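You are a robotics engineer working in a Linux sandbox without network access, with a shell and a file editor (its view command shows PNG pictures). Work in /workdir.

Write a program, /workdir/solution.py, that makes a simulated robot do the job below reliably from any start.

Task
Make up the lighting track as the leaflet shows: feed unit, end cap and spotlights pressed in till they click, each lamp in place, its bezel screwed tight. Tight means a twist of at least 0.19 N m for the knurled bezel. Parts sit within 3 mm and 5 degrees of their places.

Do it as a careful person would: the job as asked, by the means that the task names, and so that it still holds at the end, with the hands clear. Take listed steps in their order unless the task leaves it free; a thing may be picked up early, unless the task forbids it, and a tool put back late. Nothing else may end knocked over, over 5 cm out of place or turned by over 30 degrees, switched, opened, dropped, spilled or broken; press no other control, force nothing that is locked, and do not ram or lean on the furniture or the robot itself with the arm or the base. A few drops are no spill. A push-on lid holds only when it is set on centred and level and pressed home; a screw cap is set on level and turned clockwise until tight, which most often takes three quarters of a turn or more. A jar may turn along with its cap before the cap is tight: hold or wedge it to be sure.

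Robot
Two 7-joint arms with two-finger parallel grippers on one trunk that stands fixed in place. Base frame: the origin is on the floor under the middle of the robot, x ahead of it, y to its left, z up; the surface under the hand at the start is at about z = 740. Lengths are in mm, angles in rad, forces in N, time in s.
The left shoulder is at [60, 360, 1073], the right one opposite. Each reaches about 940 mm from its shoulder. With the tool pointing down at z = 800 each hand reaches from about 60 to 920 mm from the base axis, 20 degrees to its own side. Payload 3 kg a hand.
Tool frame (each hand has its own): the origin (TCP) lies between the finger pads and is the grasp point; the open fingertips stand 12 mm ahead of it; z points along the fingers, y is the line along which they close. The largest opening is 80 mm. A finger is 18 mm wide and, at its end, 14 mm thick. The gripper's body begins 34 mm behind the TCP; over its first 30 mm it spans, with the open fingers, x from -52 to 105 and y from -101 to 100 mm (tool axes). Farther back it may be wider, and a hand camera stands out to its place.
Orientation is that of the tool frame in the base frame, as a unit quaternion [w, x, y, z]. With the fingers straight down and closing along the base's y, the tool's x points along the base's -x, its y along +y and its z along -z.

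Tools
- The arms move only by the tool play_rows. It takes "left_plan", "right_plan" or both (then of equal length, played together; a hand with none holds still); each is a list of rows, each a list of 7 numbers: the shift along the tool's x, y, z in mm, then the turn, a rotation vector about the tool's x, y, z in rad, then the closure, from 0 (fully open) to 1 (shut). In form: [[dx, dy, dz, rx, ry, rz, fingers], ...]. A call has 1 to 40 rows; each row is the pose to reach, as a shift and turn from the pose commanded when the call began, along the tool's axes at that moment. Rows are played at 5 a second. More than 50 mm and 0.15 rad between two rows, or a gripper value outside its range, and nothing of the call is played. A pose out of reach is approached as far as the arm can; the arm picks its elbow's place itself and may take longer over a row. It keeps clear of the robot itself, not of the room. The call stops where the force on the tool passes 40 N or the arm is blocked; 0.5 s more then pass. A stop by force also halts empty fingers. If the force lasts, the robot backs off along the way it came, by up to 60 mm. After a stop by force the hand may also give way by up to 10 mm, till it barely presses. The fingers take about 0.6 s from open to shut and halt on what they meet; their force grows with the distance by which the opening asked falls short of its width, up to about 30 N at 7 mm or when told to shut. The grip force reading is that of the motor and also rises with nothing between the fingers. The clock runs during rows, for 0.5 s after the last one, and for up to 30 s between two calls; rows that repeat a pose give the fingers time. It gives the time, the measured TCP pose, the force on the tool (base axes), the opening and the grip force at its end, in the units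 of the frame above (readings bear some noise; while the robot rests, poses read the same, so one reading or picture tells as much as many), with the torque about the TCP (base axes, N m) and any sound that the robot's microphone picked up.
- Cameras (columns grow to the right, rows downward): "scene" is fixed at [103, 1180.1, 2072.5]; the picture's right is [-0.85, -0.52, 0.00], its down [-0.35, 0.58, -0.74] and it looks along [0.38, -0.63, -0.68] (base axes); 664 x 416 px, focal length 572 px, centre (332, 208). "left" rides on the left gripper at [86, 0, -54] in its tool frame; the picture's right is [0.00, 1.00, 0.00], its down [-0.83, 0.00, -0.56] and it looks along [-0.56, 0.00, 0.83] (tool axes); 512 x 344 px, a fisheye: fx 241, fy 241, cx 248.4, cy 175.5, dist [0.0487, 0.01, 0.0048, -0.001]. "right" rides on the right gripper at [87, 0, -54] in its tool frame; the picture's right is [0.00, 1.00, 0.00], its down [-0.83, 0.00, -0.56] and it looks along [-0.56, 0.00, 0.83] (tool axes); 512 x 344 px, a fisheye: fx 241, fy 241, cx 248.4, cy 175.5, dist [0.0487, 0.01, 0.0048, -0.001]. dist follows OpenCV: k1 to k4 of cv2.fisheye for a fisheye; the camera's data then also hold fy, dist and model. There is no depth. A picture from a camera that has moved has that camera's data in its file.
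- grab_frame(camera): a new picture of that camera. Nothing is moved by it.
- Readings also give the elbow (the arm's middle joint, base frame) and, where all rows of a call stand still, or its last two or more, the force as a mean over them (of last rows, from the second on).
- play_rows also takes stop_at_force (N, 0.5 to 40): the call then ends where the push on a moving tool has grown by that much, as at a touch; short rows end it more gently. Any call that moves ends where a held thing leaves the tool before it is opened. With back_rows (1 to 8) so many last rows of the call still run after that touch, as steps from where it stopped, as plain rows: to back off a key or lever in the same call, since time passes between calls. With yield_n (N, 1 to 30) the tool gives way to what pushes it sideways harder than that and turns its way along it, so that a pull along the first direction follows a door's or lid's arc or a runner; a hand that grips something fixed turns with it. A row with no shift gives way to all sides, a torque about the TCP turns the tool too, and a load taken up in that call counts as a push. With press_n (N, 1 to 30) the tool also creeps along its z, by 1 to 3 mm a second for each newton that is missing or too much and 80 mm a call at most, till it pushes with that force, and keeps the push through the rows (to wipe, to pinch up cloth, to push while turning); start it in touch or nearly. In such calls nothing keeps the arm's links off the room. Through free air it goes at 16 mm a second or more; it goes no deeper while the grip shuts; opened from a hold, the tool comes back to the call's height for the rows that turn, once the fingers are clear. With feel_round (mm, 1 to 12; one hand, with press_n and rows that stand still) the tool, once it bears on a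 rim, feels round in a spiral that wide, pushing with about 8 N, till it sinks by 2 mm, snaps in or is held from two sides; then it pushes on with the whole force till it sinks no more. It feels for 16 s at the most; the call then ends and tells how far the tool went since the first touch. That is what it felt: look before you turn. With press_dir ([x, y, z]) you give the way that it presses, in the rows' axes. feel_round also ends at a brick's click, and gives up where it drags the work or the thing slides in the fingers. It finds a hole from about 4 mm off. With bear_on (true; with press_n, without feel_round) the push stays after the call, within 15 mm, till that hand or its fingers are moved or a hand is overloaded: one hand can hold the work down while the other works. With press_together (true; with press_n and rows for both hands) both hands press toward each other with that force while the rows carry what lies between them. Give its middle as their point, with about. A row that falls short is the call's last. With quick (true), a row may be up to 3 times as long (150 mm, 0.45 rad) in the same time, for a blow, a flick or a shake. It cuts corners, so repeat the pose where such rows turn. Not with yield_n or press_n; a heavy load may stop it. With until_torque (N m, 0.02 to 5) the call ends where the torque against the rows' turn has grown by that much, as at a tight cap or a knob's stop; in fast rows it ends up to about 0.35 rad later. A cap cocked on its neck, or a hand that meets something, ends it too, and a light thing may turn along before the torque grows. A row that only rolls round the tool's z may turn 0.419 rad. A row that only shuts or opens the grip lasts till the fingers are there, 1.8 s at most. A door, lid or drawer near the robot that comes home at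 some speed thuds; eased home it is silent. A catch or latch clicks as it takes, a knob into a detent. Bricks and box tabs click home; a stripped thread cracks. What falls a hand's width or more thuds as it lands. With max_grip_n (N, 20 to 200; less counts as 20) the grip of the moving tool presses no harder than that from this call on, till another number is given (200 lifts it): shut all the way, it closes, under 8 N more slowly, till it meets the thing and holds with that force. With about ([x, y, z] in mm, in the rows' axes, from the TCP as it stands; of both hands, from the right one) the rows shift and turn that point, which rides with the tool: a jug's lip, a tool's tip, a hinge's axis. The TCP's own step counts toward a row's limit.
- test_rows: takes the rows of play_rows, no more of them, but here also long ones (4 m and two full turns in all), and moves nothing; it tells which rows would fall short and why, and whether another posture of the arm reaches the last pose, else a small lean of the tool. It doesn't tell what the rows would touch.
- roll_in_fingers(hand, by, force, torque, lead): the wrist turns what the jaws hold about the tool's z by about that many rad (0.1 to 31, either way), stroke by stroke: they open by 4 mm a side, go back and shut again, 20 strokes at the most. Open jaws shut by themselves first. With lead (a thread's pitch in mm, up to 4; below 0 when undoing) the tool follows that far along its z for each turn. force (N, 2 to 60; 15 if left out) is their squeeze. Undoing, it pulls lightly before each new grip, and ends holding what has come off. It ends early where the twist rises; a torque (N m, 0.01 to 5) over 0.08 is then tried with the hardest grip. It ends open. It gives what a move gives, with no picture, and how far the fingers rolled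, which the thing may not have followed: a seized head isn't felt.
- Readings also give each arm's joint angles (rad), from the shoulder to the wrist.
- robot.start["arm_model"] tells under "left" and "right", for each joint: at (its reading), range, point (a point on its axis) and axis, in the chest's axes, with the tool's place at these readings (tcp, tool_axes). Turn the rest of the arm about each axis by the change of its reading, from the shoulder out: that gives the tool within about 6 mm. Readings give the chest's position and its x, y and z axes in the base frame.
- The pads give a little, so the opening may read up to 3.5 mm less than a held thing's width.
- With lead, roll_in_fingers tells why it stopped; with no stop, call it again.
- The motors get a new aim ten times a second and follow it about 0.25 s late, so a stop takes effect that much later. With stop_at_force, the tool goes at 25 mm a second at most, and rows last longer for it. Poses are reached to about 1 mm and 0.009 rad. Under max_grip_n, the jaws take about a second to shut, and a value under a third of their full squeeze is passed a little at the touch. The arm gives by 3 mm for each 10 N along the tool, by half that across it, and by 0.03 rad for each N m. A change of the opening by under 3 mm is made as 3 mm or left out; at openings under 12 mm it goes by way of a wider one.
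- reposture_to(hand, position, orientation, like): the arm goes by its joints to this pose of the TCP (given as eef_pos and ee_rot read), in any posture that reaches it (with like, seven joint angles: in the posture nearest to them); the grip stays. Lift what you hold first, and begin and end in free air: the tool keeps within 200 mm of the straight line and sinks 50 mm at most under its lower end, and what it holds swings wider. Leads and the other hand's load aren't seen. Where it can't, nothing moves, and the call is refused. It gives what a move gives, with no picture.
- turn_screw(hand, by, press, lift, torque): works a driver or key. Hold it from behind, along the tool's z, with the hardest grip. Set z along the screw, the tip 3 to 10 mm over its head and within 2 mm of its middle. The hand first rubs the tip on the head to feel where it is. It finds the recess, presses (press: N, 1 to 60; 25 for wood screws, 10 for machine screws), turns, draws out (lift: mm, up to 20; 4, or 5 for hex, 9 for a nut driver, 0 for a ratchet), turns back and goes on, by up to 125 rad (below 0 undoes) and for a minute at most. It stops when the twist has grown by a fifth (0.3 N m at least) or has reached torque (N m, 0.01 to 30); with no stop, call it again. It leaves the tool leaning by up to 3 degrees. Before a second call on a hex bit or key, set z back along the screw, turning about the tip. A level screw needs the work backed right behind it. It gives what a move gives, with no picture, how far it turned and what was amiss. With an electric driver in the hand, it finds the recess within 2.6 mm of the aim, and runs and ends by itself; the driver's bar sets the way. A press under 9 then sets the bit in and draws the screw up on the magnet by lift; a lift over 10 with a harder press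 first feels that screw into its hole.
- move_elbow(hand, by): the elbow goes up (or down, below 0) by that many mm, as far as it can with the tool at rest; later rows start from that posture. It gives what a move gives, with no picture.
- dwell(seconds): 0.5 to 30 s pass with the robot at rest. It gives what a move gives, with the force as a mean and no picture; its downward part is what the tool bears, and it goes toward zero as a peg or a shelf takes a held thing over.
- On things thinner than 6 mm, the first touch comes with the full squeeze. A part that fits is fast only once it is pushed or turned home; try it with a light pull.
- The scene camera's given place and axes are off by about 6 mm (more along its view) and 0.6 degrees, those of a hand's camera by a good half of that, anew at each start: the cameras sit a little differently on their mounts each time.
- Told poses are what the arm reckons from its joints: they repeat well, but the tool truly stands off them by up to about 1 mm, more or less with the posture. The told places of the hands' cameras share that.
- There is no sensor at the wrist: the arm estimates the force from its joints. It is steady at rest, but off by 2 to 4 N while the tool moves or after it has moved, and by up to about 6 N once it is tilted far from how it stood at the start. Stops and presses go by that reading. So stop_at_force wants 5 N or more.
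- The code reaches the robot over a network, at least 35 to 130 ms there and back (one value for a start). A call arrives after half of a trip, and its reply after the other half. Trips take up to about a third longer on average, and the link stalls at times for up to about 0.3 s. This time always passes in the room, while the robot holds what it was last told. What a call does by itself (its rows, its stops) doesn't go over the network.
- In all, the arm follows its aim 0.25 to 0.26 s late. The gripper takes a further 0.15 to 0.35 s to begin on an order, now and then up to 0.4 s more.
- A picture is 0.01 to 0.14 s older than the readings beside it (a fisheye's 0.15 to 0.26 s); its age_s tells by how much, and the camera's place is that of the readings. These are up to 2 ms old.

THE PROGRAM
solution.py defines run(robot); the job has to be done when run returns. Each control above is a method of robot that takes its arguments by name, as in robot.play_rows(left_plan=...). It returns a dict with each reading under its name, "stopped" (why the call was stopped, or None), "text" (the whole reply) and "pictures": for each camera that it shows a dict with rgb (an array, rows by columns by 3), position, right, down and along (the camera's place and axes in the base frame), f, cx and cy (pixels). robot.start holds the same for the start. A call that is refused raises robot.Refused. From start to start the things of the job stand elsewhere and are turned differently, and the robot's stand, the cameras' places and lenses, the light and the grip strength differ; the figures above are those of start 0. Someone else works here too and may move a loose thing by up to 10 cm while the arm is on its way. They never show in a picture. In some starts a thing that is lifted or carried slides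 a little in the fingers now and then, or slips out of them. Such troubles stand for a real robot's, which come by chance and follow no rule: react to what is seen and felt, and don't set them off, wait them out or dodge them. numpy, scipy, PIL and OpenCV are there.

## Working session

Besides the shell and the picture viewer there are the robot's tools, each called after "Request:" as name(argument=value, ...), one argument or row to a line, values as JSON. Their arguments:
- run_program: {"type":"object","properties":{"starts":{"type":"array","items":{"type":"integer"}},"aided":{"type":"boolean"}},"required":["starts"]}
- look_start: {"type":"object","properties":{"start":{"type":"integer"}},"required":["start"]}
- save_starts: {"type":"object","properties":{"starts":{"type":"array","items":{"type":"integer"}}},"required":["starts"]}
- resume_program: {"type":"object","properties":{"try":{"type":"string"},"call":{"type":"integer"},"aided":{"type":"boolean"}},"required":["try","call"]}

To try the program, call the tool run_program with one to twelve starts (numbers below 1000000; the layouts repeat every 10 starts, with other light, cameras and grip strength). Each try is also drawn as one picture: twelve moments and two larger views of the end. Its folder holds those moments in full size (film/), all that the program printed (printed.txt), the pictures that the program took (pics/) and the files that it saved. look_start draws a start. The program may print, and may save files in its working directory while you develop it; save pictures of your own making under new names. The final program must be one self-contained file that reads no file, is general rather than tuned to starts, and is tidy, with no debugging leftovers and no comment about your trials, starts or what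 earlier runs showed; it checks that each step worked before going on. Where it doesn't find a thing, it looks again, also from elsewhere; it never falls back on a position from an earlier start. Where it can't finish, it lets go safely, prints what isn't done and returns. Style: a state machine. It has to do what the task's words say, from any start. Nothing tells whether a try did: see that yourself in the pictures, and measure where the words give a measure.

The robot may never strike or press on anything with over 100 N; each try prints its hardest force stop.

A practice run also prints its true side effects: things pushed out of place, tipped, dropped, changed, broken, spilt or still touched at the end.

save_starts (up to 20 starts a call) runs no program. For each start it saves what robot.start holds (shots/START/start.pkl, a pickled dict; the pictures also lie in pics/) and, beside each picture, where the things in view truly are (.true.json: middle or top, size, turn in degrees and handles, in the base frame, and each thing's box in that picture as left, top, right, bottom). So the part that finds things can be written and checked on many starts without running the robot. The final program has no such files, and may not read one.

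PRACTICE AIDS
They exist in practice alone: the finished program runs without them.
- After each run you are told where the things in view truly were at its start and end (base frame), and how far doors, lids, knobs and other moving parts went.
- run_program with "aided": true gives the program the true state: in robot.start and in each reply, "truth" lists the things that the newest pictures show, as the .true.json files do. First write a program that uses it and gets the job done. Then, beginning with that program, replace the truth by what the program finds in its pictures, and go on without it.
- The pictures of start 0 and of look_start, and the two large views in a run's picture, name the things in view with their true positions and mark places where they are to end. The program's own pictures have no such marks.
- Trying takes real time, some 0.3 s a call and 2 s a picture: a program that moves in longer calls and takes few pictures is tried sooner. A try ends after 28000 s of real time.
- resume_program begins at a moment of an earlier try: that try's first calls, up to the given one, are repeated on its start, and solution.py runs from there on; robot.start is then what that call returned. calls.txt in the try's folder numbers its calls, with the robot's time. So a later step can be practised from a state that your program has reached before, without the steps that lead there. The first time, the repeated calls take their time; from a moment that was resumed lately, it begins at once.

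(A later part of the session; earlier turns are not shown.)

```bash
cd /workdir; cat src/30_vision.py
```

```text
# ---------------------------------------------------------------------------- vision

ALIKE = {"white": ("white", "grey"), "grey": ("white", "grey", "black"), "black": ("black", "grey", "white", "gold", "wood")}
LENS_FIELD = 1.08                   # rad from its axis within which the fisheye gives a picture


def ramp(value, off, on):
    return np.clip((value - off) / (on - off), 0, 1)


def told_camera(picture):
    axes = np.array([picture["right"], picture["down"], picture["along"]], float).T
    return frame(picture["position"], Rotation.from_matrix(axes).as_matrix())


class View:
    """One picture of a hand camera, with the arm that took it."""

    def __init__(self, picture, arm):
        self.arm, self.tool, self.opening = arm, arm.pose, arm.opening
        self.told = told_camera(picture)
        self.focal = np.array([picture["f"], picture["fy"]])
        self.middle = np.array([picture["cx"], picture["cy"]])
        self.bend = np.r_[np.asarray(picture["dist"], float)[::-1], 1.0]
        self.rgb = cv2.GaussianBlur(picture["rgb"].astype(np.float32), (0, 0), 0.6)
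        self.size = np.array(self.rgb.shape[1::-1])
        grey = self.rgb.mean(2, keepdims=True)
        self.contrast = grey + 2 * cv2.GaussianBlur(self.rgb - grey, (0, 0), 0.8)
        self.colours = None

    # -- geometry

    @property
    def camera(self):
        return self.told @ self.arm.mount_error

    @property
    def eye(self):
        return self.camera[:3, 3]

    def project(self, points, camera=None):
        q = apply(inv(self.camera if camera is None else camera), points)
        radius = np.hypot(q[..., 0], q[..., 1]) + 1e-9
        angle = np.minimum(np.arctan2(radius, q[..., 2]), 1.5)
        return self.middle + self.focal * q[..., :2] * (angle * np.polyval(self.bend, angle ** 2) / radius)[..., None]

    def rays(self, pixels):
        q = (pixels - self.middle) / self.focal
        radius = norm(q, axis=1) + 1e-9
        table = np.linspace(0, 1.5, 300)
        angle = np.interp(radius, table * np.polyval(self.bend, table ** 2), table)
        return np.c_[q * (np.sin(angle) / radius)[:, None], np.cos(angle)] @ self.camera[:3, :3].T

    def on_plane(self, pixels, z):
        rays = self.rays(pixels)
        return self.eye + rays * ((z - self.eye[2]) / np.minimum(rays[:, 2], -1e-3))[:, None]

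    def covers(self, pixels, border=4):
        inside = ((pixels >= border) & (pixels < self.size - 1 - border)).all(-1)
        return inside & (norm((pixels - self.middle) / self.focal, axis=-1) < LENS_FIELD)

    def hand_depth(self, rays):
        return cast(PALM.solids[:1] + fingers(self.opening).solids, self.tool, self.eye, rays, 2.5)

    def shows(self, points, others=()):
        """Which points are in the picture and not behind the hand or other things."""
        rays = points - self.eye
        seen = self.covers(self.project(points)) & (self.hand_depth(rays) > 1)
        for thing in others:
            seen &= cast(thing.shape.solids, thing.pose, self.eye, rays, -0.3) > 0.995
        return seen

    def sample(self, image, pixels):
        """The image's values at the nearest pixels; 0 outside the picture."""
        at = np.clip(np.round(pixels).astype(int), 0, self.size - 1)
        return image[at[..., 1], at[..., 0]] * self.covers(pixels, 0)

    # -- colours

    def colour(self, name):
        """How well each pixel has a colour, from -1 to 1, judged against the table's wood."""
        if self.colours is None:
            self.colours = self.sort_colours()
        return 2 * self.colours[name] - 1

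    def sort_colours(self):
        pixels = grid(np.arange(0, self.size[0], 5), np.arange(0, self.size[1], 5))
        on_table = self.on_plane(pixels, TABLE)
        pixels = pixels[self.shows(on_table) & in_workspace(on_table, 70)]
        logs = np.log(cv2.GaussianBlur(self.rgb, (0, 0), 0.7) + 8)
        wood = logs[pixels[:, 1], pixels[:, 0]] if len(pixels) > 20 else logs[::5, ::5].reshape(-1, 3)
        warmth = wood[:, 0] - wood[:, 2]
        likely = (warmth > 0.22) & (warmth < 0.7)
        logs = logs - np.median(wood[likely] if likely.sum() > 20 else wood, 0)
        light, red, blue = logs.mean(2), logs[..., 0] - logs[..., 1], logs[..., 2] - logs[..., 1]
        tint = red + 0.25 * blue
        plain = ramp(np.abs(red + 0.5 * blue), 0.2, 0.12)
        neutral = ramp(blue, 0.07, 0.14) * plain
        return {"green": ramp(tint, -0.2, -0.4),
                "pink": ramp(tint, 0.12, 0.26) * ramp(blue, 0.0, 0.12),
                "orange": ramp(tint, 0.07, 0.14) * ramp(blue, -0.05, -0.2),
                "gold": ramp(blue, -0.1, -0.24) * ramp(np.abs(tint), 0.14, 0.08),
                "white": neutral * ramp(light, -0.75, -0.4),
                "grey": neutral * ramp(light, -1.2, -0.9) * ramp(light, 0.35, 0.15),
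                "black": np.maximum(neutral * ramp(light, -0.35, -0.55),
                                    ramp(light, -0.8, -1.1) * ramp(blue, -0.2, -0.05) * plain),
                "wood": ramp(np.abs(blue), 0.16, 0.1) * ramp(np.abs(red), 0.14, 0.08) * ramp(light, -0.7, -0.5)}

    # -- edges

    def edges_of(self, shape, T, others):
        """The model's edge points that can be seen, with their pixels and the normals there."""
        edges = shape.edges(apply(inv(T), self.eye))
        points = apply(T, edges[:, :3])
        seen = self.shows(points, others) & (cast(shape.solids, T, self.eye, points - self.eye, -0.3) > 1)
        pixels = self.project(points[seen])
        along = self.project(apply(T, edges[seen, :3] + 0.5 * edges[seen, 3:])) - pixels
        along /= norm(along, axis=1, keepdims=True) + 1e-9
        return edges[seen, :3], pixels, along[:, ::-1] * [-1, 1]

    def nearest_edges(self, pixels, normals, reach):
        """The offset along each normal to the likeliest edge within reach, and its strength."""
        steps = np.arange(-reach - 1, reach + 1.01, 0.5)
        spots = pixels[:, None] + steps[:, None] * normals[:, None]
        along = (normals[:, ::-1] * [-1, 1])[:, None]
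        profile = np.mean([cv2.remap(self.contrast, (spots + k * along).astype(np.float32), None, cv2.INTER_CUBIC)
                           for k in (-1.5, 0, 1.5)], 0)
        slope = np.sqrt(((profile[:, 2:] - profile[:, :-2]) ** 2).mean(2))
        before, at, after = slope[:, :-2], slope[:, 1:-1], slope[:, 2:]
        offset = steps[2:-2] + 0.25 * (before - after) / np.minimum(before - 2 * at + after, -1e-9)
        strength = at * ((at >= before) & (at > after)) / (profile[:, 2:-2].mean(2) + 25)
        best = (np.minimum(strength, 0.2) * np.exp(-(steps[2:-2] / reach) ** 2)).argmax(1)
        rows = np.arange(len(pixels))
        return np.clip(offset[rows, best], -reach - 1, reach + 1), strength[rows, best]


def in_workspace(points, inset=0.0):
    low, high = np.array(WORKSPACE).T
    return ((points[..., :2] > low + inset) & (points[..., :2] < high - inset)).all(-1)


def nudged(T, pivot, axes, step):
    """T after a shift and a turn about a pivot, both given along some axes."""
    R = turn(*(axes @ step[3:6]))
    return frame(pivot + axes @ step[:3] - R @ pivot, R) @ T


def fit_edges(views, shape, T, slack, others=(), reaches=(5, 3, 2, 2), axes=np.eye(3), pivot=None):
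    """Lay a model's edges on those in the pictures.

    slack holds how far the pose may be off, as three shifts and three turns along axes.  Six
    more numbers also let the camera move on its mount.  Returns the pose, the share of its
    edges that the pictures bear out, and the camera's move.
    """
    slack = np.r_[slack, np.zeros(12 - len(slack))]
    free = np.nonzero(slack)[0]
    pivot = apply(T, shape.centre) if pivot is None else pivot
    step, support = np.zeros(12), 0.0

    def project(view, points, step):
        return view.project(apply(nudged(T, pivot, axes, step), points),
                            view.camera @ frame(step[6:9], turn(*step[9:])))

    for reach in reaches:
        slopes, gaps, strengths = [], [], []
        for view in views:
            points, _, normals = view.edges_of(shape, nudged(T, pivot, axes, step), others)
            if len(points):
                pixels = project(view, points, step)
                gap, strength = view.nearest_edges(pixels, normals, reach)
                slopes.append(np.stack([((project(view, points, step + 0.01 * slack * (np.arange(12) == k)) - pixels)
                                         * normals).sum(1) / 0.01 for k in free], 1))
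                gaps.append(gap)
                strengths.append(strength)
        if sum(map(len, gaps)) < 12:
            return T, 0.0, np.eye(4)
        slopes, gaps, strengths = np.vstack(slopes), np.concatenate(gaps), np.concatenate(strengths)
        change = np.zeros(len(free))
        for scale in np.array([1.0, 0.5, 0.3, 0.2, 0.2]) * reach:
            weight = ramp(strengths, 0.015, 0.1) / (1 + ((gaps - slopes @ change) / scale) ** 2)
            change = np.linalg.solve(slopes.T * weight @ slopes + np.eye(len(free)),
                                     slopes.T @ (weight * gaps) - step[free] / slack[free])
        step[free] += change * slack[free]
        support = np.mean(ramp(strengths, 0.015, 0.05) * ramp(np.abs(gaps - slopes @ change), 1.6, 0.8))
    return nudged(T, pivot, axes, step), support, frame(step[6:9], turn(*step[9:]))


def sweep(views, colour, inside, outside, places):
    """Of places (x, y, yaw) on the table, the pose where points inside have a colour and those outside don't."""
    scores = np.zeros(len(places))
    cos, sin = np.cos(places[:, 2:]), np.sin(places[:, 2:])
    for view in views:
        pixels = grid(np.arange(view.size[1]), np.arange(view.size[0]))[:, ::-1]
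        free = np.isinf(view.hand_depth(view.rays(pixels))).reshape(view.size[::-1])
        image = cv2.GaussianBlur(view.colour(colour) * free, (0, 0), 1.2)
        for points, sign in ((inside, 1), (outside, -1)):
            for x, y, z in points:
                at = np.c_[places[:, :1] + cos * x - sin * y, places[:, 1:2] + sin * x + cos * y, TABLE + z + 0 * cos]
                scores += sign * view.sample(image, view.project(at)) / len(points)
    x, y, yaw = places[scores.argmax()]
    return (x, y, yaw), scores.max() / 2 / len(views)


def around(place, span, step, swing, turn_step):
    shifts = np.arange(-span, span + 1e-6, step)
    return np.array(place) + grid(shifts, shifts, np.arange(-swing, swing + 1e-6, turn_step))


def on_table(place):
    return frame((place[0], place[1], TABLE), turn(z=place[2]))


def find_track(view):
    """The track's pose and the share of its edges that fit."""
    spots = grid(*[np.arange(a, b, 8.0) for a, b in WORKSPACE], [TABLE + TRACK_TOP])
    spots = spots[view.sample(cv2.blur(view.colour("white"), (7, 7)), view.project(spots)) > -0.3]
    yaws = np.arange(0, np.pi, 0.07)
    places = np.c_[np.repeat(spots[:, :2], len(yaws), 0), np.tile(yaws, len(spots))]
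    if not len(places):
        return None, 0.0
    inside = grid(np.linspace(-190, 190, 9), [-13, 13], [TRACK_TOP])
    outside = np.vstack([grid(np.linspace(-170, 170, 5), [-60, 60], [TRACK_TOP]), grid([-222, 222], [-8, 8], [TRACK_TOP])])
    place, _ = sweep([view], "white", inside, outside, places)
    fits = [fit_edges([view], TRACK, on_table(place) @ frame((along, across, 0), turn(z=flip)),
                      (15, 15, 3, 0, 0, 0.1), reaches=(6, 4, 3, 2))[:2]
            for flip in (0, np.pi) for along in (-10, 0, 10) for across in (-9, 0, 9)]
    return max(fits, key=lambda fit: fit[1])


def find_leaflet(views):
    """The pose of the leaning sheet and how well it shows."""
    inside = grid(np.linspace(-198, 198, 7), [0], [10, 60, 150]) @ SHEET_LEAN.T
    outside = np.vstack([grid(np.linspace(-198, 198, 7), [-16], [0]), grid([-228, 228], [0], [10, 100, 150]) @ SHEET_LEAN.T])
    places = grid(np.arange(700, 1200, 14), np.arange(-400, 700, 16), np.arange(-0.8, 0.81, 0.08) - np.pi / 2)
    place, _ = sweep(views, "white", inside, outside, places)
    place, score = sweep(views, "white", inside, outside, around(place, 24, 3, 0.1, 0.02))
    return on_table(place) @ frame(R=SHEET_LEAN), score


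class Search:
    """Looks for one part in one picture, leaving aside what other things explain."""

    def __init__(self, view, part, others):
        self.view, self.shape, self.others = view, part.shape, others
        pixels = grid(np.arange(0, view.size[1], 2), np.arange(0, view.size[0], 2))[:, ::-1] + 0.5
        rays = view.rays(pixels)
        depth = np.where(view.covers(pixels, 0), view.hand_depth(rays), 0)
        alike = np.zeros(len(rays), bool)
        for thing in others:
            offset = thing.centre() - view.eye
            near = (rays @ offset) ** 2 > offset @ offset - (thing.shape.radius + 3) ** 2
            hit = cast(thing.shape.solids, thing.pose, view.eye, rays[near], 2.0)
            depth[near] = np.minimum(depth[near], hit)
            if thing.colour in ALIKE.get(part.colour, (part.colour,)):
                alike[near] |= np.isfinite(hit)

        def full_size(image):
            return image.reshape(-(-view.size[1] // 2), -1).repeat(2, 0).repeat(2, 1)[:view.size[1], :view.size[0]]

        self.depth, self.colour = full_size(depth), view.colour(part.colour)
        self.unexplained = np.where(full_size(alike), np.minimum(self.colour, 0), self.colour)

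    def seeds(self, z, count):
        """The points at height z where a patch of the part's colour is seen with the table around it."""
        view, step, radius = self.view, 4.0, self.shape.radius
        axes = [np.arange(a - 120, b + 120, step) for a, b in WORKSPACE]
        points = grid(*axes, [z])
        pixels = view.project(points)

        def spread(image, width):
            plan = view.sample(np.maximum(image, 0), pixels).reshape(len(axes[0]), -1).astype(np.float32)
            return cv2.GaussianBlur(plan, (0, 0), width / step).ravel()

        image = self.unexplained * (self.depth > 100)
        amount = ((spread(image, 0.4 * radius) - spread(image, 1.2 * radius)) * in_workspace(points)
                  * ramp(spread(view.colour("wood"), 1.2 * radius), 0.05, 0.25))
        found = []
        while len(found) < count and amount.max() > 0.1:
            found.append(points[amount.argmax()])
            amount[norm(points - found[-1], axis=1) < 1.2 * radius] = 0
        return found

    def slide(self, T, travel):
        """Slide the part's outline over the picture by up to travel; the best level shift and its score."""
        view, shape = self.view, self.shape
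        centre = apply(T, shape.centre)
        middle, distance = view.project(centre), norm(centre - view.eye)
        if not view.covers(middle, -30) or distance < shape.radius + 15:
            return T, -1.0
        scale = view.focal[0] / distance
        stride = max(1, int(shape.radius * scale / 26))
        half, play = int(1.35 * shape.radius * scale / stride) + 4, int(np.ceil(travel * scale / stride))
        steps = np.arange(-half - play, half + play + 1) * stride
        pixels = (np.round(middle) + grid(steps, steps)).reshape(len(steps), -1, 2)
        rays = view.rays(pixels[play:len(steps) - play, play:len(steps) - play].reshape(-1, 2))
        floor = (TABLE - view.eye[2]) / np.minimum(rays[:, 2], -1e-3)
        coloured = cast(shape.solids[:shape.coloured], T, view.eye, rays)
        rest = cast(shape.solids[shape.coloured:], T, view.eye, rays)
        inside = ((coloured < floor) & (coloured <= rest)).reshape(2 * half + 1, -1).astype(np.uint8)
        if not inside.any():
            return T, -1.0
        rim = cv2.dilate(inside, np.ones((3, 3), np.uint8), iterations=max(2, int(5 * scale / stride))) - inside
        clear = view.sample(self.depth > distance - 0.5 * shape.radius, pixels)
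        image = (view.sample(self.unexplained, pixels) * clear).astype(np.float32)
        template = (inside / inside.sum() - rim / rim.sum()).astype(np.float32)
        scores = cv2.matchTemplate(image, template, cv2.TM_CCORR) / 2
        shift = (np.array(np.unravel_index(scores.argmax(), scores.shape)) - play) * stride
        return shifted(T, view.on_plane((middle + shift)[None], centre[2])[0] - centre), float(scores.max())

    def judge(self, T, travel=12.0):
        """Refine a guess at a resting part; the pose and a score of up to 1."""
        T, _ = self.slide(T, travel)
        slack = (6, 6, 0.7, 0, 0, 0 if self.shape.round and abs(T[2, 2]) > 0.9 else 0.15)
        T, support, _ = fit_edges([self.view], self.shape, T, slack, self.others, reaches=(4, 3, 2, 2))
        return T, 0.6 * self.slide(T, 0)[1] + 0.4 * support

    def best(self, rests):
        """The best (pose, score) over all seeds and over rests, which are poses above x = y = 0."""
        guesses = []
        heights = np.array([apply(rest, self.shape.centre)[2] for rest in rests])
        for seed in self.seeds(np.median(heights), 4):
            for rest, height in zip(rests, heights):
                place = self.view.on_plane(self.view.project(seed)[None], height)[0]
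                guesses.append(self.slide(shifted(rest, place - apply(rest, self.shape.centre)), 0.7 * self.shape.radius))
        guesses.sort(key=lambda guess: -guess[1])
        fits = [self.judge(T, 8) for T, score in guesses[:8] if score > max(0.15, guesses[0][1] - 0.15)]
        return max(fits, key=lambda fit: fit[1], default=(None, 0.0))


def upright_rests(shape):
    """The poses in which a part is supplied."""
    height = {FEED: BLOCK_TOP, BODY: BLOCK_TOP, CAP: 15.0}.get(shape, 0.0)
    yaws = [0.0] if shape.round else np.arange(0, 2 * np.pi if shape is CAP else np.pi, np.pi / 12)
    return [frame((0, 0, TABLE + height), turn(z=yaw)) for yaw in yaws]
```

```bash
cd /workdir; cat src/40_motion.py src/50_planning.py
```

```text
# ---------------------------------------------------------------------------- the arms

FULL_OPENING = 80.0
WRIST_BACK, WRIST_ASIDE, WRIST_RADIUS = 207.0, 88.0, 70.0     # the wrist joint, seen from the TCP
LONGEST_REACH = 713.0                                         # from the shoulder to the wrist
TOUCH = 6.0


class Setback(Exception):
    """A step that did not work."""


def attitude(yaw, lean=(0.0, 0.0)):
    """The tool's axes when it is turned about the vertical and then leant about the base's x and y."""
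    return turn(*lean) @ turn(z=yaw) @ DOWN


def tilt_of(T):
    return np.arccos(np.clip(-T[..., 2, 2], -1, 1))


class Arm:
    def __init__(self, robot, side):
        self.robot, self.side, self.reading = robot, side, robot.start
        model = robot.start["arm_model"][side]
        self.shoulder = np.add(robot.start["chest position"], model["point"][0])
        self.roll_range = np.array(model["range"][-1])
        self.lens = inv(self.pose) @ told_camera(robot.start["pictures"][side])
        self.mount_error = np.eye(4)
        self.closure = 0.0
        self.parked = False
        self.home = frame((400, 1.45 * self.shoulder[1], 1060), DOWN)
        self.sounds = []

    # -- readings

    def read(self, name):
        return self.reading[f"{self.side}_{name}"]

    @property
    def pose(self):
        return frame(self.read("eef_pos"), Rotation.from_quat(np.roll(self.read("ee_rot"), -1)).as_matrix())

    @property
    def opening(self):
        return self.read("gripper_width")

    def look(self):
        return View(self.robot.grab_frame(camera=self.side)["pictures"][self.side], self)

    # -- what the arm can do; these take one tool pose or a stack of them

    def wrist(self, T):
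        """Where the wrist joint is."""
        along = T[..., :3, 2]
        flange = T[..., :3, 3] - WRIST_BACK * along
        out = flange - self.shoulder
        out = out - along * (out * along).sum(-1, keepdims=True)
        return flange - WRIST_ASIDE * out / norm(out, axis=-1, keepdims=True)

    def bearing(self, T):
        out = T[..., :2, 3] - self.shoulder[:2]
        return np.arctan2(out[..., 1], out[..., 0])

    def roll(self, T):
        """About how far the last joint is turned."""
        yaw = np.arctan2(-T[..., 1, 0] - T[..., 0, 1], T[..., 1, 1] - T[..., 0, 0])
        return wrap(yaw - self.bearing(T) - self.roll_range.mean()) + self.roll_range.mean()

    def strain(self, T):
        """How awkward a pose is; inf where it is out of reach."""
        reach, roll, tilt = norm(self.wrist(T) - self.shoulder, axis=-1), self.roll(T), tilt_of(T)
        possible = ((reach < LONGEST_REACH) & (reach > 250) & (tilt < 1.1)
                    & (roll > self.roll_range[0] + 0.25) & (roll < self.roll_range[1] - 0.25))
        stretch = 0.3 * ramp(LONGEST_REACH - reach, 28, 5) + 0.5 * ramp(LONGEST_REACH - reach, 5, 0)
        return np.where(possible, tilt + tilt ** 2 + 0.1 * np.abs(roll) + stretch, np.inf)

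    def aimed(self, target, distance, roll=0.0, lean=0.0):
        """A tool pose from which the camera looks at a target, leant outward by more if it has to; or None."""
        bearing = self.bearing(frame(target))
        for angle in np.arange(lean, 0.9, 0.1):
            R = turn(z=bearing) @ turn(y=-angle) @ turn(z=roll) @ DOWN
            T = frame(target - R @ apply(self.lens, (0, 0, distance)), R)
            if np.isfinite(self.strain(T)):
                return T
        return None

    def glide(self, A, B, stride=40.0):
        """Poses that ease from A to B without winding the last joint past its stops."""
        ends = []
        for T in (A, B):
            axis = np.cross(-UP, T[:3, 2])[:2]
            ends.append(np.r_[T[:3, 3], self.bearing(T) + self.roll(T), axis * tilt_of(T) / (norm(axis) + 1e-12)])
        change = ends[1] - ends[0]
        count = int(np.ceil(1.5 * max(norm(change[:3]) / stride, (abs(change[3]) + norm(change[4:])) / 0.12, 1e-3)))
        share = np.arange(1, count + 1) / count
        return [frame(p[:3], attitude(p[3], p[4:])) for p in ends[0] + np.outer(share ** 2 * (3 - 2 * share), change)]

    # -- moves

    def command(self, name, **arguments):
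        try:
            self.reading = getattr(self.robot, name)(**arguments)
        except self.robot.Refused as refusal:
            raise Setback(f"the robot refused a move ({refusal})") from refusal
        self.sounds += [line for line in self.reading["text"].splitlines() if line.startswith("heard")]
        return self.reading["stopped"]

    def play(self, poses, **options):
        """One call with a row for each pose; returns why it stopped early, if it did."""
        steps = inv(self.pose) @ np.array(poses)
        rows = [np.r_[step[:3, 3], turn_vector(step[:3, :3]), self.closure].tolist() for step in steps]
        return self.command("play_rows", **{f"{self.side}_plan": rows}, **options)

    def follow(self, poses):
        """Go through free air, in as many calls as it takes."""
        poses = list(poses) + [poses[-1]]
        while poses:
            count = 1
            while count < min(len(poses), 40) and angle_between(self.pose, poses[count]) < 2.0:
                count += 1
            stopped = self.play(poses[:count])
            if stopped:
                raise Setback(f"the {self.side} arm was stopped ({stopped})")
            poses = poses[count:]

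    def move(self, T, stride=40.0):
        self.follow(self.glide(self.pose, T, stride))

    def settle(self, T, point=(0.0, 0.0, 0.0)):
        """Go to a pose, and work off by how much a point of the tool frame is left beside its place."""
        for _ in range(3):
            self.move(T, 15.0)
            if norm((apply(self.pose, point) - apply(T, point))[:2]) < 0.6:
                break

    def lower(self, T, force=TOUCH, stride=2.0):
        """Go slowly to a pose below, stopping at a touch that is felt twice; how much too high it ends."""
        for _ in range(4):
            start = self.pose
            count = int(np.clip(np.ceil(norm(T[:3, 3] - start[:3, 3]) / stride), 1, 38))
            step = turn_vector(start[:3, :3].T @ T[:3, :3])
            poses = [frame(start[:3, 3] + share * (T[:3, 3] - start[:3, 3]), start[:3, :3] @ turn(*share * step))
                     for share in np.arange(1, count + 1) / count]
            if not self.play(poses + poses[-1:], stop_at_force=force) or start[2, 3] - self.pose[2, 3] < 1.5:
                break
        return self.pose[2, 3] - T[2, 3]

    def push(self, by, force):
        """Go up by that much, or down if below 0, till the push has grown by force; True if it has."""
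        count = int(abs(by) / 1.5) + 1
        return bool(self.play([lifted(self.pose, by * k / count) for k in range(1, count + 1)], stop_at_force=force))

    def set_opening(self, opening, move=True):
        self.closure = float(np.clip(1 - opening / FULL_OPENING, 0, 1))
        if move:
            self.play([self.pose] * 3)
# ---------------------------------------------------------------------------- planning

HOVER = 70.0                        # height over a grasp from which the hand looks at the part
PLAY = 16.0                         # how much wider than a part the fingers open
RELAY_COST = 1.5
ANY_WAY = np.arange(48) * np.pi / 24
ACROSS, LENGTHWISE = (0.0, np.pi), (-np.pi / 2, np.pi / 2)

# How parts are taken: a point on the part, how far beside it the TCP may be, the width between
# the pads, the ways that the hand may face, and a cost.
HOLDS = {FEED: [((0, 0, 41.5), 0, 19.0, ANY_WAY, 0.3), ((0, 0, 18), 0, 35.4, ACROSS, 0.0)],
         BODY: [((0, 0, 81), 0, 52.0, ANY_WAY, 0.0), ((0, 0, 87), 0, 52.0, ANY_WAY, 0.2), ((0, 0, 85), 6, 52.0, ANY_WAY, 0.4)],
         CAP: [((4, 0, z), aside, width, ways, 0.05 * (z - 14 + aside)) for z in (14, 15.5, 17) for aside in (0, 7)
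               for width, ways in ((30.6, LENGTHWISE), (35.4, ACROSS))],
         LAMP: [((0, 0, 26), 0, 38.0, ANY_WAY, 0.0), ((0, 0, 28), 7, 38.0, ANY_WAY, 0.4)],
         BEZEL: [((0, 0, 18), 0, 56.0, ANY_WAY, 0.0), ((0, 0, 23), 5, 56.0, ANY_WAY, 0.3), ((0, 0, 26), 10, 56.0, ANY_WAY, 0.7)]}


@lru_cache(maxsize=None)
def grips(shape):
    """All tool poses on a part, in its own frame, with their widths and costs."""
    rows = []
    for point, aside, width, ways, cost in HOLDS[shape]:
        # A TCP beside the point lies toward a leaning hand, so that the fingertips reach the point.
        poses = np.array([frame((aside * np.sign(pitch), 0, 0), turn(y=pitch) @ DOWN)
                          for pitch in np.arange(-40, 40) * np.pi / 40 if not aside or 0.3 < abs(pitch) < 1.1])
        rows += [(tool, width, cost) for way in ways for tool in frame(point, turn(z=way)) @ poses]
    return tuple(map(np.array, zip(*rows)))


@dataclass
class Plan:
    arm: Arm
    grip: np.ndarray                # the tool's pose in the part's frame
    width: float
    goal: np.ndarray                # where the part is let go
    final: bool                     # True for its seat, False for a stop on the table
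    cost: float


def over_table(arm, tools, openings):
    """The hand's distance from the table.  That of the fingers counts tenfold, for they may come close."""
    palm = (tools[..., 2, :3] @ PALM.hull.T).min(-1)
    tips = np.minimum(FINGERTIP * tools[..., 2, 2], 0) - 9 * np.abs(tools[..., 2, 0]) - (openings / 2 + 14) * np.abs(tools[..., 2, 1])
    height = tools[..., 2, 3] - TABLE
    return np.min([height + palm, 10 * (height + tips - 0.5), arm.wrist(tools)[..., 2] - WRIST_RADIUS - TABLE], 0)


def hand_gap(arm, tool, opening, things, supports=(), least=2.0):
    """The hand's distance from things and the table, or anything under least.  The fingers may come close to supports."""
    gap, wrist = over_table(arm, tool, opening), arm.wrist(tool)[None]
    for thing in sorted(things, key=lambda thing: norm(thing.centre() - tool[:3, 3])):
        if gap < least:
            break
        gap = min(gap, gap_between(PALM, tool, thing.shape, thing.pose),
                  gap_between(fingers(round(opening)), tool, thing.shape, thing.pose) * (10 if thing in supports else 1),
                  thing.shape.distance(thing.pose, wrist)[0] - WRIST_RADIUS)
    return gap


class Scene:
    """What is known to stand where."""

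    def __init__(self):
        self.track = Thing("track", TRACK, "grey", done=True)
        self.leaflet = Thing("leaflet", SHEET, "white")
        self.block = Thing("block", BLOCK, "wood")
        self.parts = leaflet_parts(self.track)

    def things(self, *but):
        return [thing for thing in [self.track, self.leaflet, self.block] + self.parts
                if thing.pose is not None and thing not in but]

    def with_spotlights(self, *but):
        """The things as they will stand once the spotlights are on the track."""
        bodies = [part for part in self.parts if part.shape is BODY and not part.done]
        return self.things(*but, *bodies) + [replace(body, pose=lifted(body.seat(), 15)) for body in bodies]

    def free_spots(self, part, count):
        """Bare places on the robot's side of the track, the handiest first."""
        spots = grid(np.arange(500, 700, 20.0), np.arange(-300, 600, 20.0), [TABLE + 15])
        room = np.min([thing.shape.distance(thing.pose, spots) for thing in self.things(part)], 0) - part.shape.radius
        costs = (norm(spots - part.seat()[:3, 3], axis=1) + norm(spots - part.centre(), axis=1)) / 300 + 2 * ramp(room, 90, 40)
        costs[room < 40] = np.inf
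        found = []
        while len(found) < count and np.isfinite(costs.min()):
            found.append(spots[costs.argmin()])
            costs[norm(spots - found[-1], axis=1) < 55] = np.inf
        return found

    def path(self, arm, target, load=None, hold=None):
        """Poses from where the hand is to a target: straight if that is clear, else up, across and down."""
        things, start = self.things(load), arm.pose
        stride = 30.0 if load else 42.0

        def clear(tool):
            gaps = [hand_gap(arm, tool, arm.opening if load else FULL_OPENING * (1 - arm.closure), things, least=18)]
            if load:
                gaps += [gap_between(load.shape, tool @ hold, thing.shape, thing.pose) for thing in things]
                gaps.append(lowest(load.shape, tool @ hold) - TABLE - 25)
            return min(gaps) > 18

        poses = arm.glide(start, target, stride)
        if all(map(clear, [start] + poses)):
            return poses
        for height in np.arange(min(start[2, 3], target[2, 3]) + 10, 1090, 15):
            A, B = (lifted(T, max(0, height - T[2, 3])) for T in (start, target))
            poses = arm.glide(A, B, stride)
            if all(map(clear, [A, B] + poses)):
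                return arm.glide(start, A, stride) + poses + arm.glide(B, target, 20.0)
        raise Setback("there is no clear way")


class Planner:
    """Finds how one part is best brought to its seat among some things."""

    def __init__(self, scene, arms, part, things):
        self.scene, self.arms, self.part, self.things = scene, arms, part, things
        self.known = {}

    def crowding(self, arm, tool, width, *supports):
        """The cost of having the open hand at a pose and just above it."""
        key = (arm.side, width, *np.round(tool[:3, 3]), *np.round(50 * tool[:3, :3].ravel()))
            gap = hand_gap(arm, tool, width + PLAY, self.things, supports)
            if gap > 2:
                gap = min(gap, hand_gap(arm, lifted(tool, 25), width + PLAY, self.things, supports))
            self.known[key] = 2 * ramp(gap, 14, 2) ** 2 if gap > 2 else np.inf

    def leg(self, arm, goals, final, limit=np.inf):
        """The cheapest way for an arm to bring the part to one of some (pose, cost) goals; or None."""
        part = self.part
        tools, widths, costs = grips(part.shape)

        def strain(poses, widths):
            return np.where(over_table(arm, poses, widths + PLAY) > 2, arm.strain(poses), np.inf)

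        picks = part.pose @ tools
        costs = costs + strain(picks, widths) + 0.01 * arm.strain(lifted(picks, 110))
        if final and part.shape.round:
            costs = np.where(tilt_of(tools) < 0.01, costs, np.inf)
        for bad in part.bad_grips:
            costs = costs + 0.7 * (norm(picks[:, :3, :3] - bad[:3, :3], axis=(1, 2)) < 0.5)
        usable = np.nonzero(np.isfinite(costs))[0]
        table = np.array([costs[usable] + extra + strain(goal @ tools[usable], widths[usable]) for goal, extra in goals])
        best, budget = None, len(self.known) + 1200
        for g, u in zip(*np.unravel_index(np.argsort(table, axis=None)[:30000], table.shape)):
            k, cost = usable[u], table[g, u]
            if cost >= limit or len(self.known) > budget:
                break
            cost += self.crowding(arm, picks[k], widths[k], self.scene.block)
            if cost < limit:
                cost += self.crowding(arm, goals[g][0] @ tools[k], widths[k], *[part.host, part.needs] * final)
            if cost < limit and gap_between(PALM, tools[k], part.shape, np.eye(4)) > 1.5:
                best, limit = Plan(arm, tools[k], widths[k], goals[g][0], final, cost), cost
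        return best

    def direct(self, limit=np.inf):
        """The best way to the seat in one go; or None."""
        part, seat = self.part, self.part.seat()
        if part.shape.round:
            goals = [(spun(lifted(seat, 8), spin), 0.0) for spin in ANY_WAY[::2]]
        elif part.shape is CAP:
            goals = [(seat, 0.0)]
        else:
            goals = [(goal, 2.0 * (goal[:3, 0] @ part.pose[:3, 0] < -0.5)) for goal in (seat, spun(seat, np.pi))]
        best = None
        for arm in self.arms:
            best = self.leg(arm, goals, True, best.cost if best else limit) or best
        return best

    def relay(self, limit=np.inf):
        """The best way to a stop on the table from which the part can go straight to its seat; or None."""
        part, best = self.part, None
        later = self.scene.with_spotlights(part) if part.shape.round else self.things
        for rank, spot in enumerate(self.scene.free_spots(part, 8)):
            stop = frame((*spot[:2], TABLE - part.shape.bounds.low[2]), self.scene.track.pose[:3, :3])
            onward = Planner(self.scene, self.arms, replace(part, pose=stop, bad_grips=[]), later).direct(1.5)
            goals = [(spun(stop, spin), 0.0) for spin in (ANY_WAY[::2] if part.shape.round else [0.0])]
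            for arm in self.arms if onward else []:
                extra = RELAY_COST + onward.cost + 0.04 * rank
                plan = self.leg(arm, goals, False, limit - extra)
                if plan:
                    best = replace(plan, cost=plan.cost + extra)
                    limit = best.cost
        return best

    def best(self):
        """The best first leg of the part's way; or None."""
        plan = self.direct()
        if self.part.shape is BODY or (plan and plan.cost < RELAY_COST):
            return plan
        return self.relay(plan.cost if plan else np.inf) or plan


def early_plan(scene, arms, part):
    """A relay for a part that the spotlights will be in the way of; or None."""
    later = Planner(scene, arms, part, scene.with_spotlights(part)).best()
    if later and later.cost < RELAY_COST + 0.9:
        return None
    return Planner(scene, arms, part, scene.things(part)).relay(later.cost - 0.6 if later else np.inf)
```

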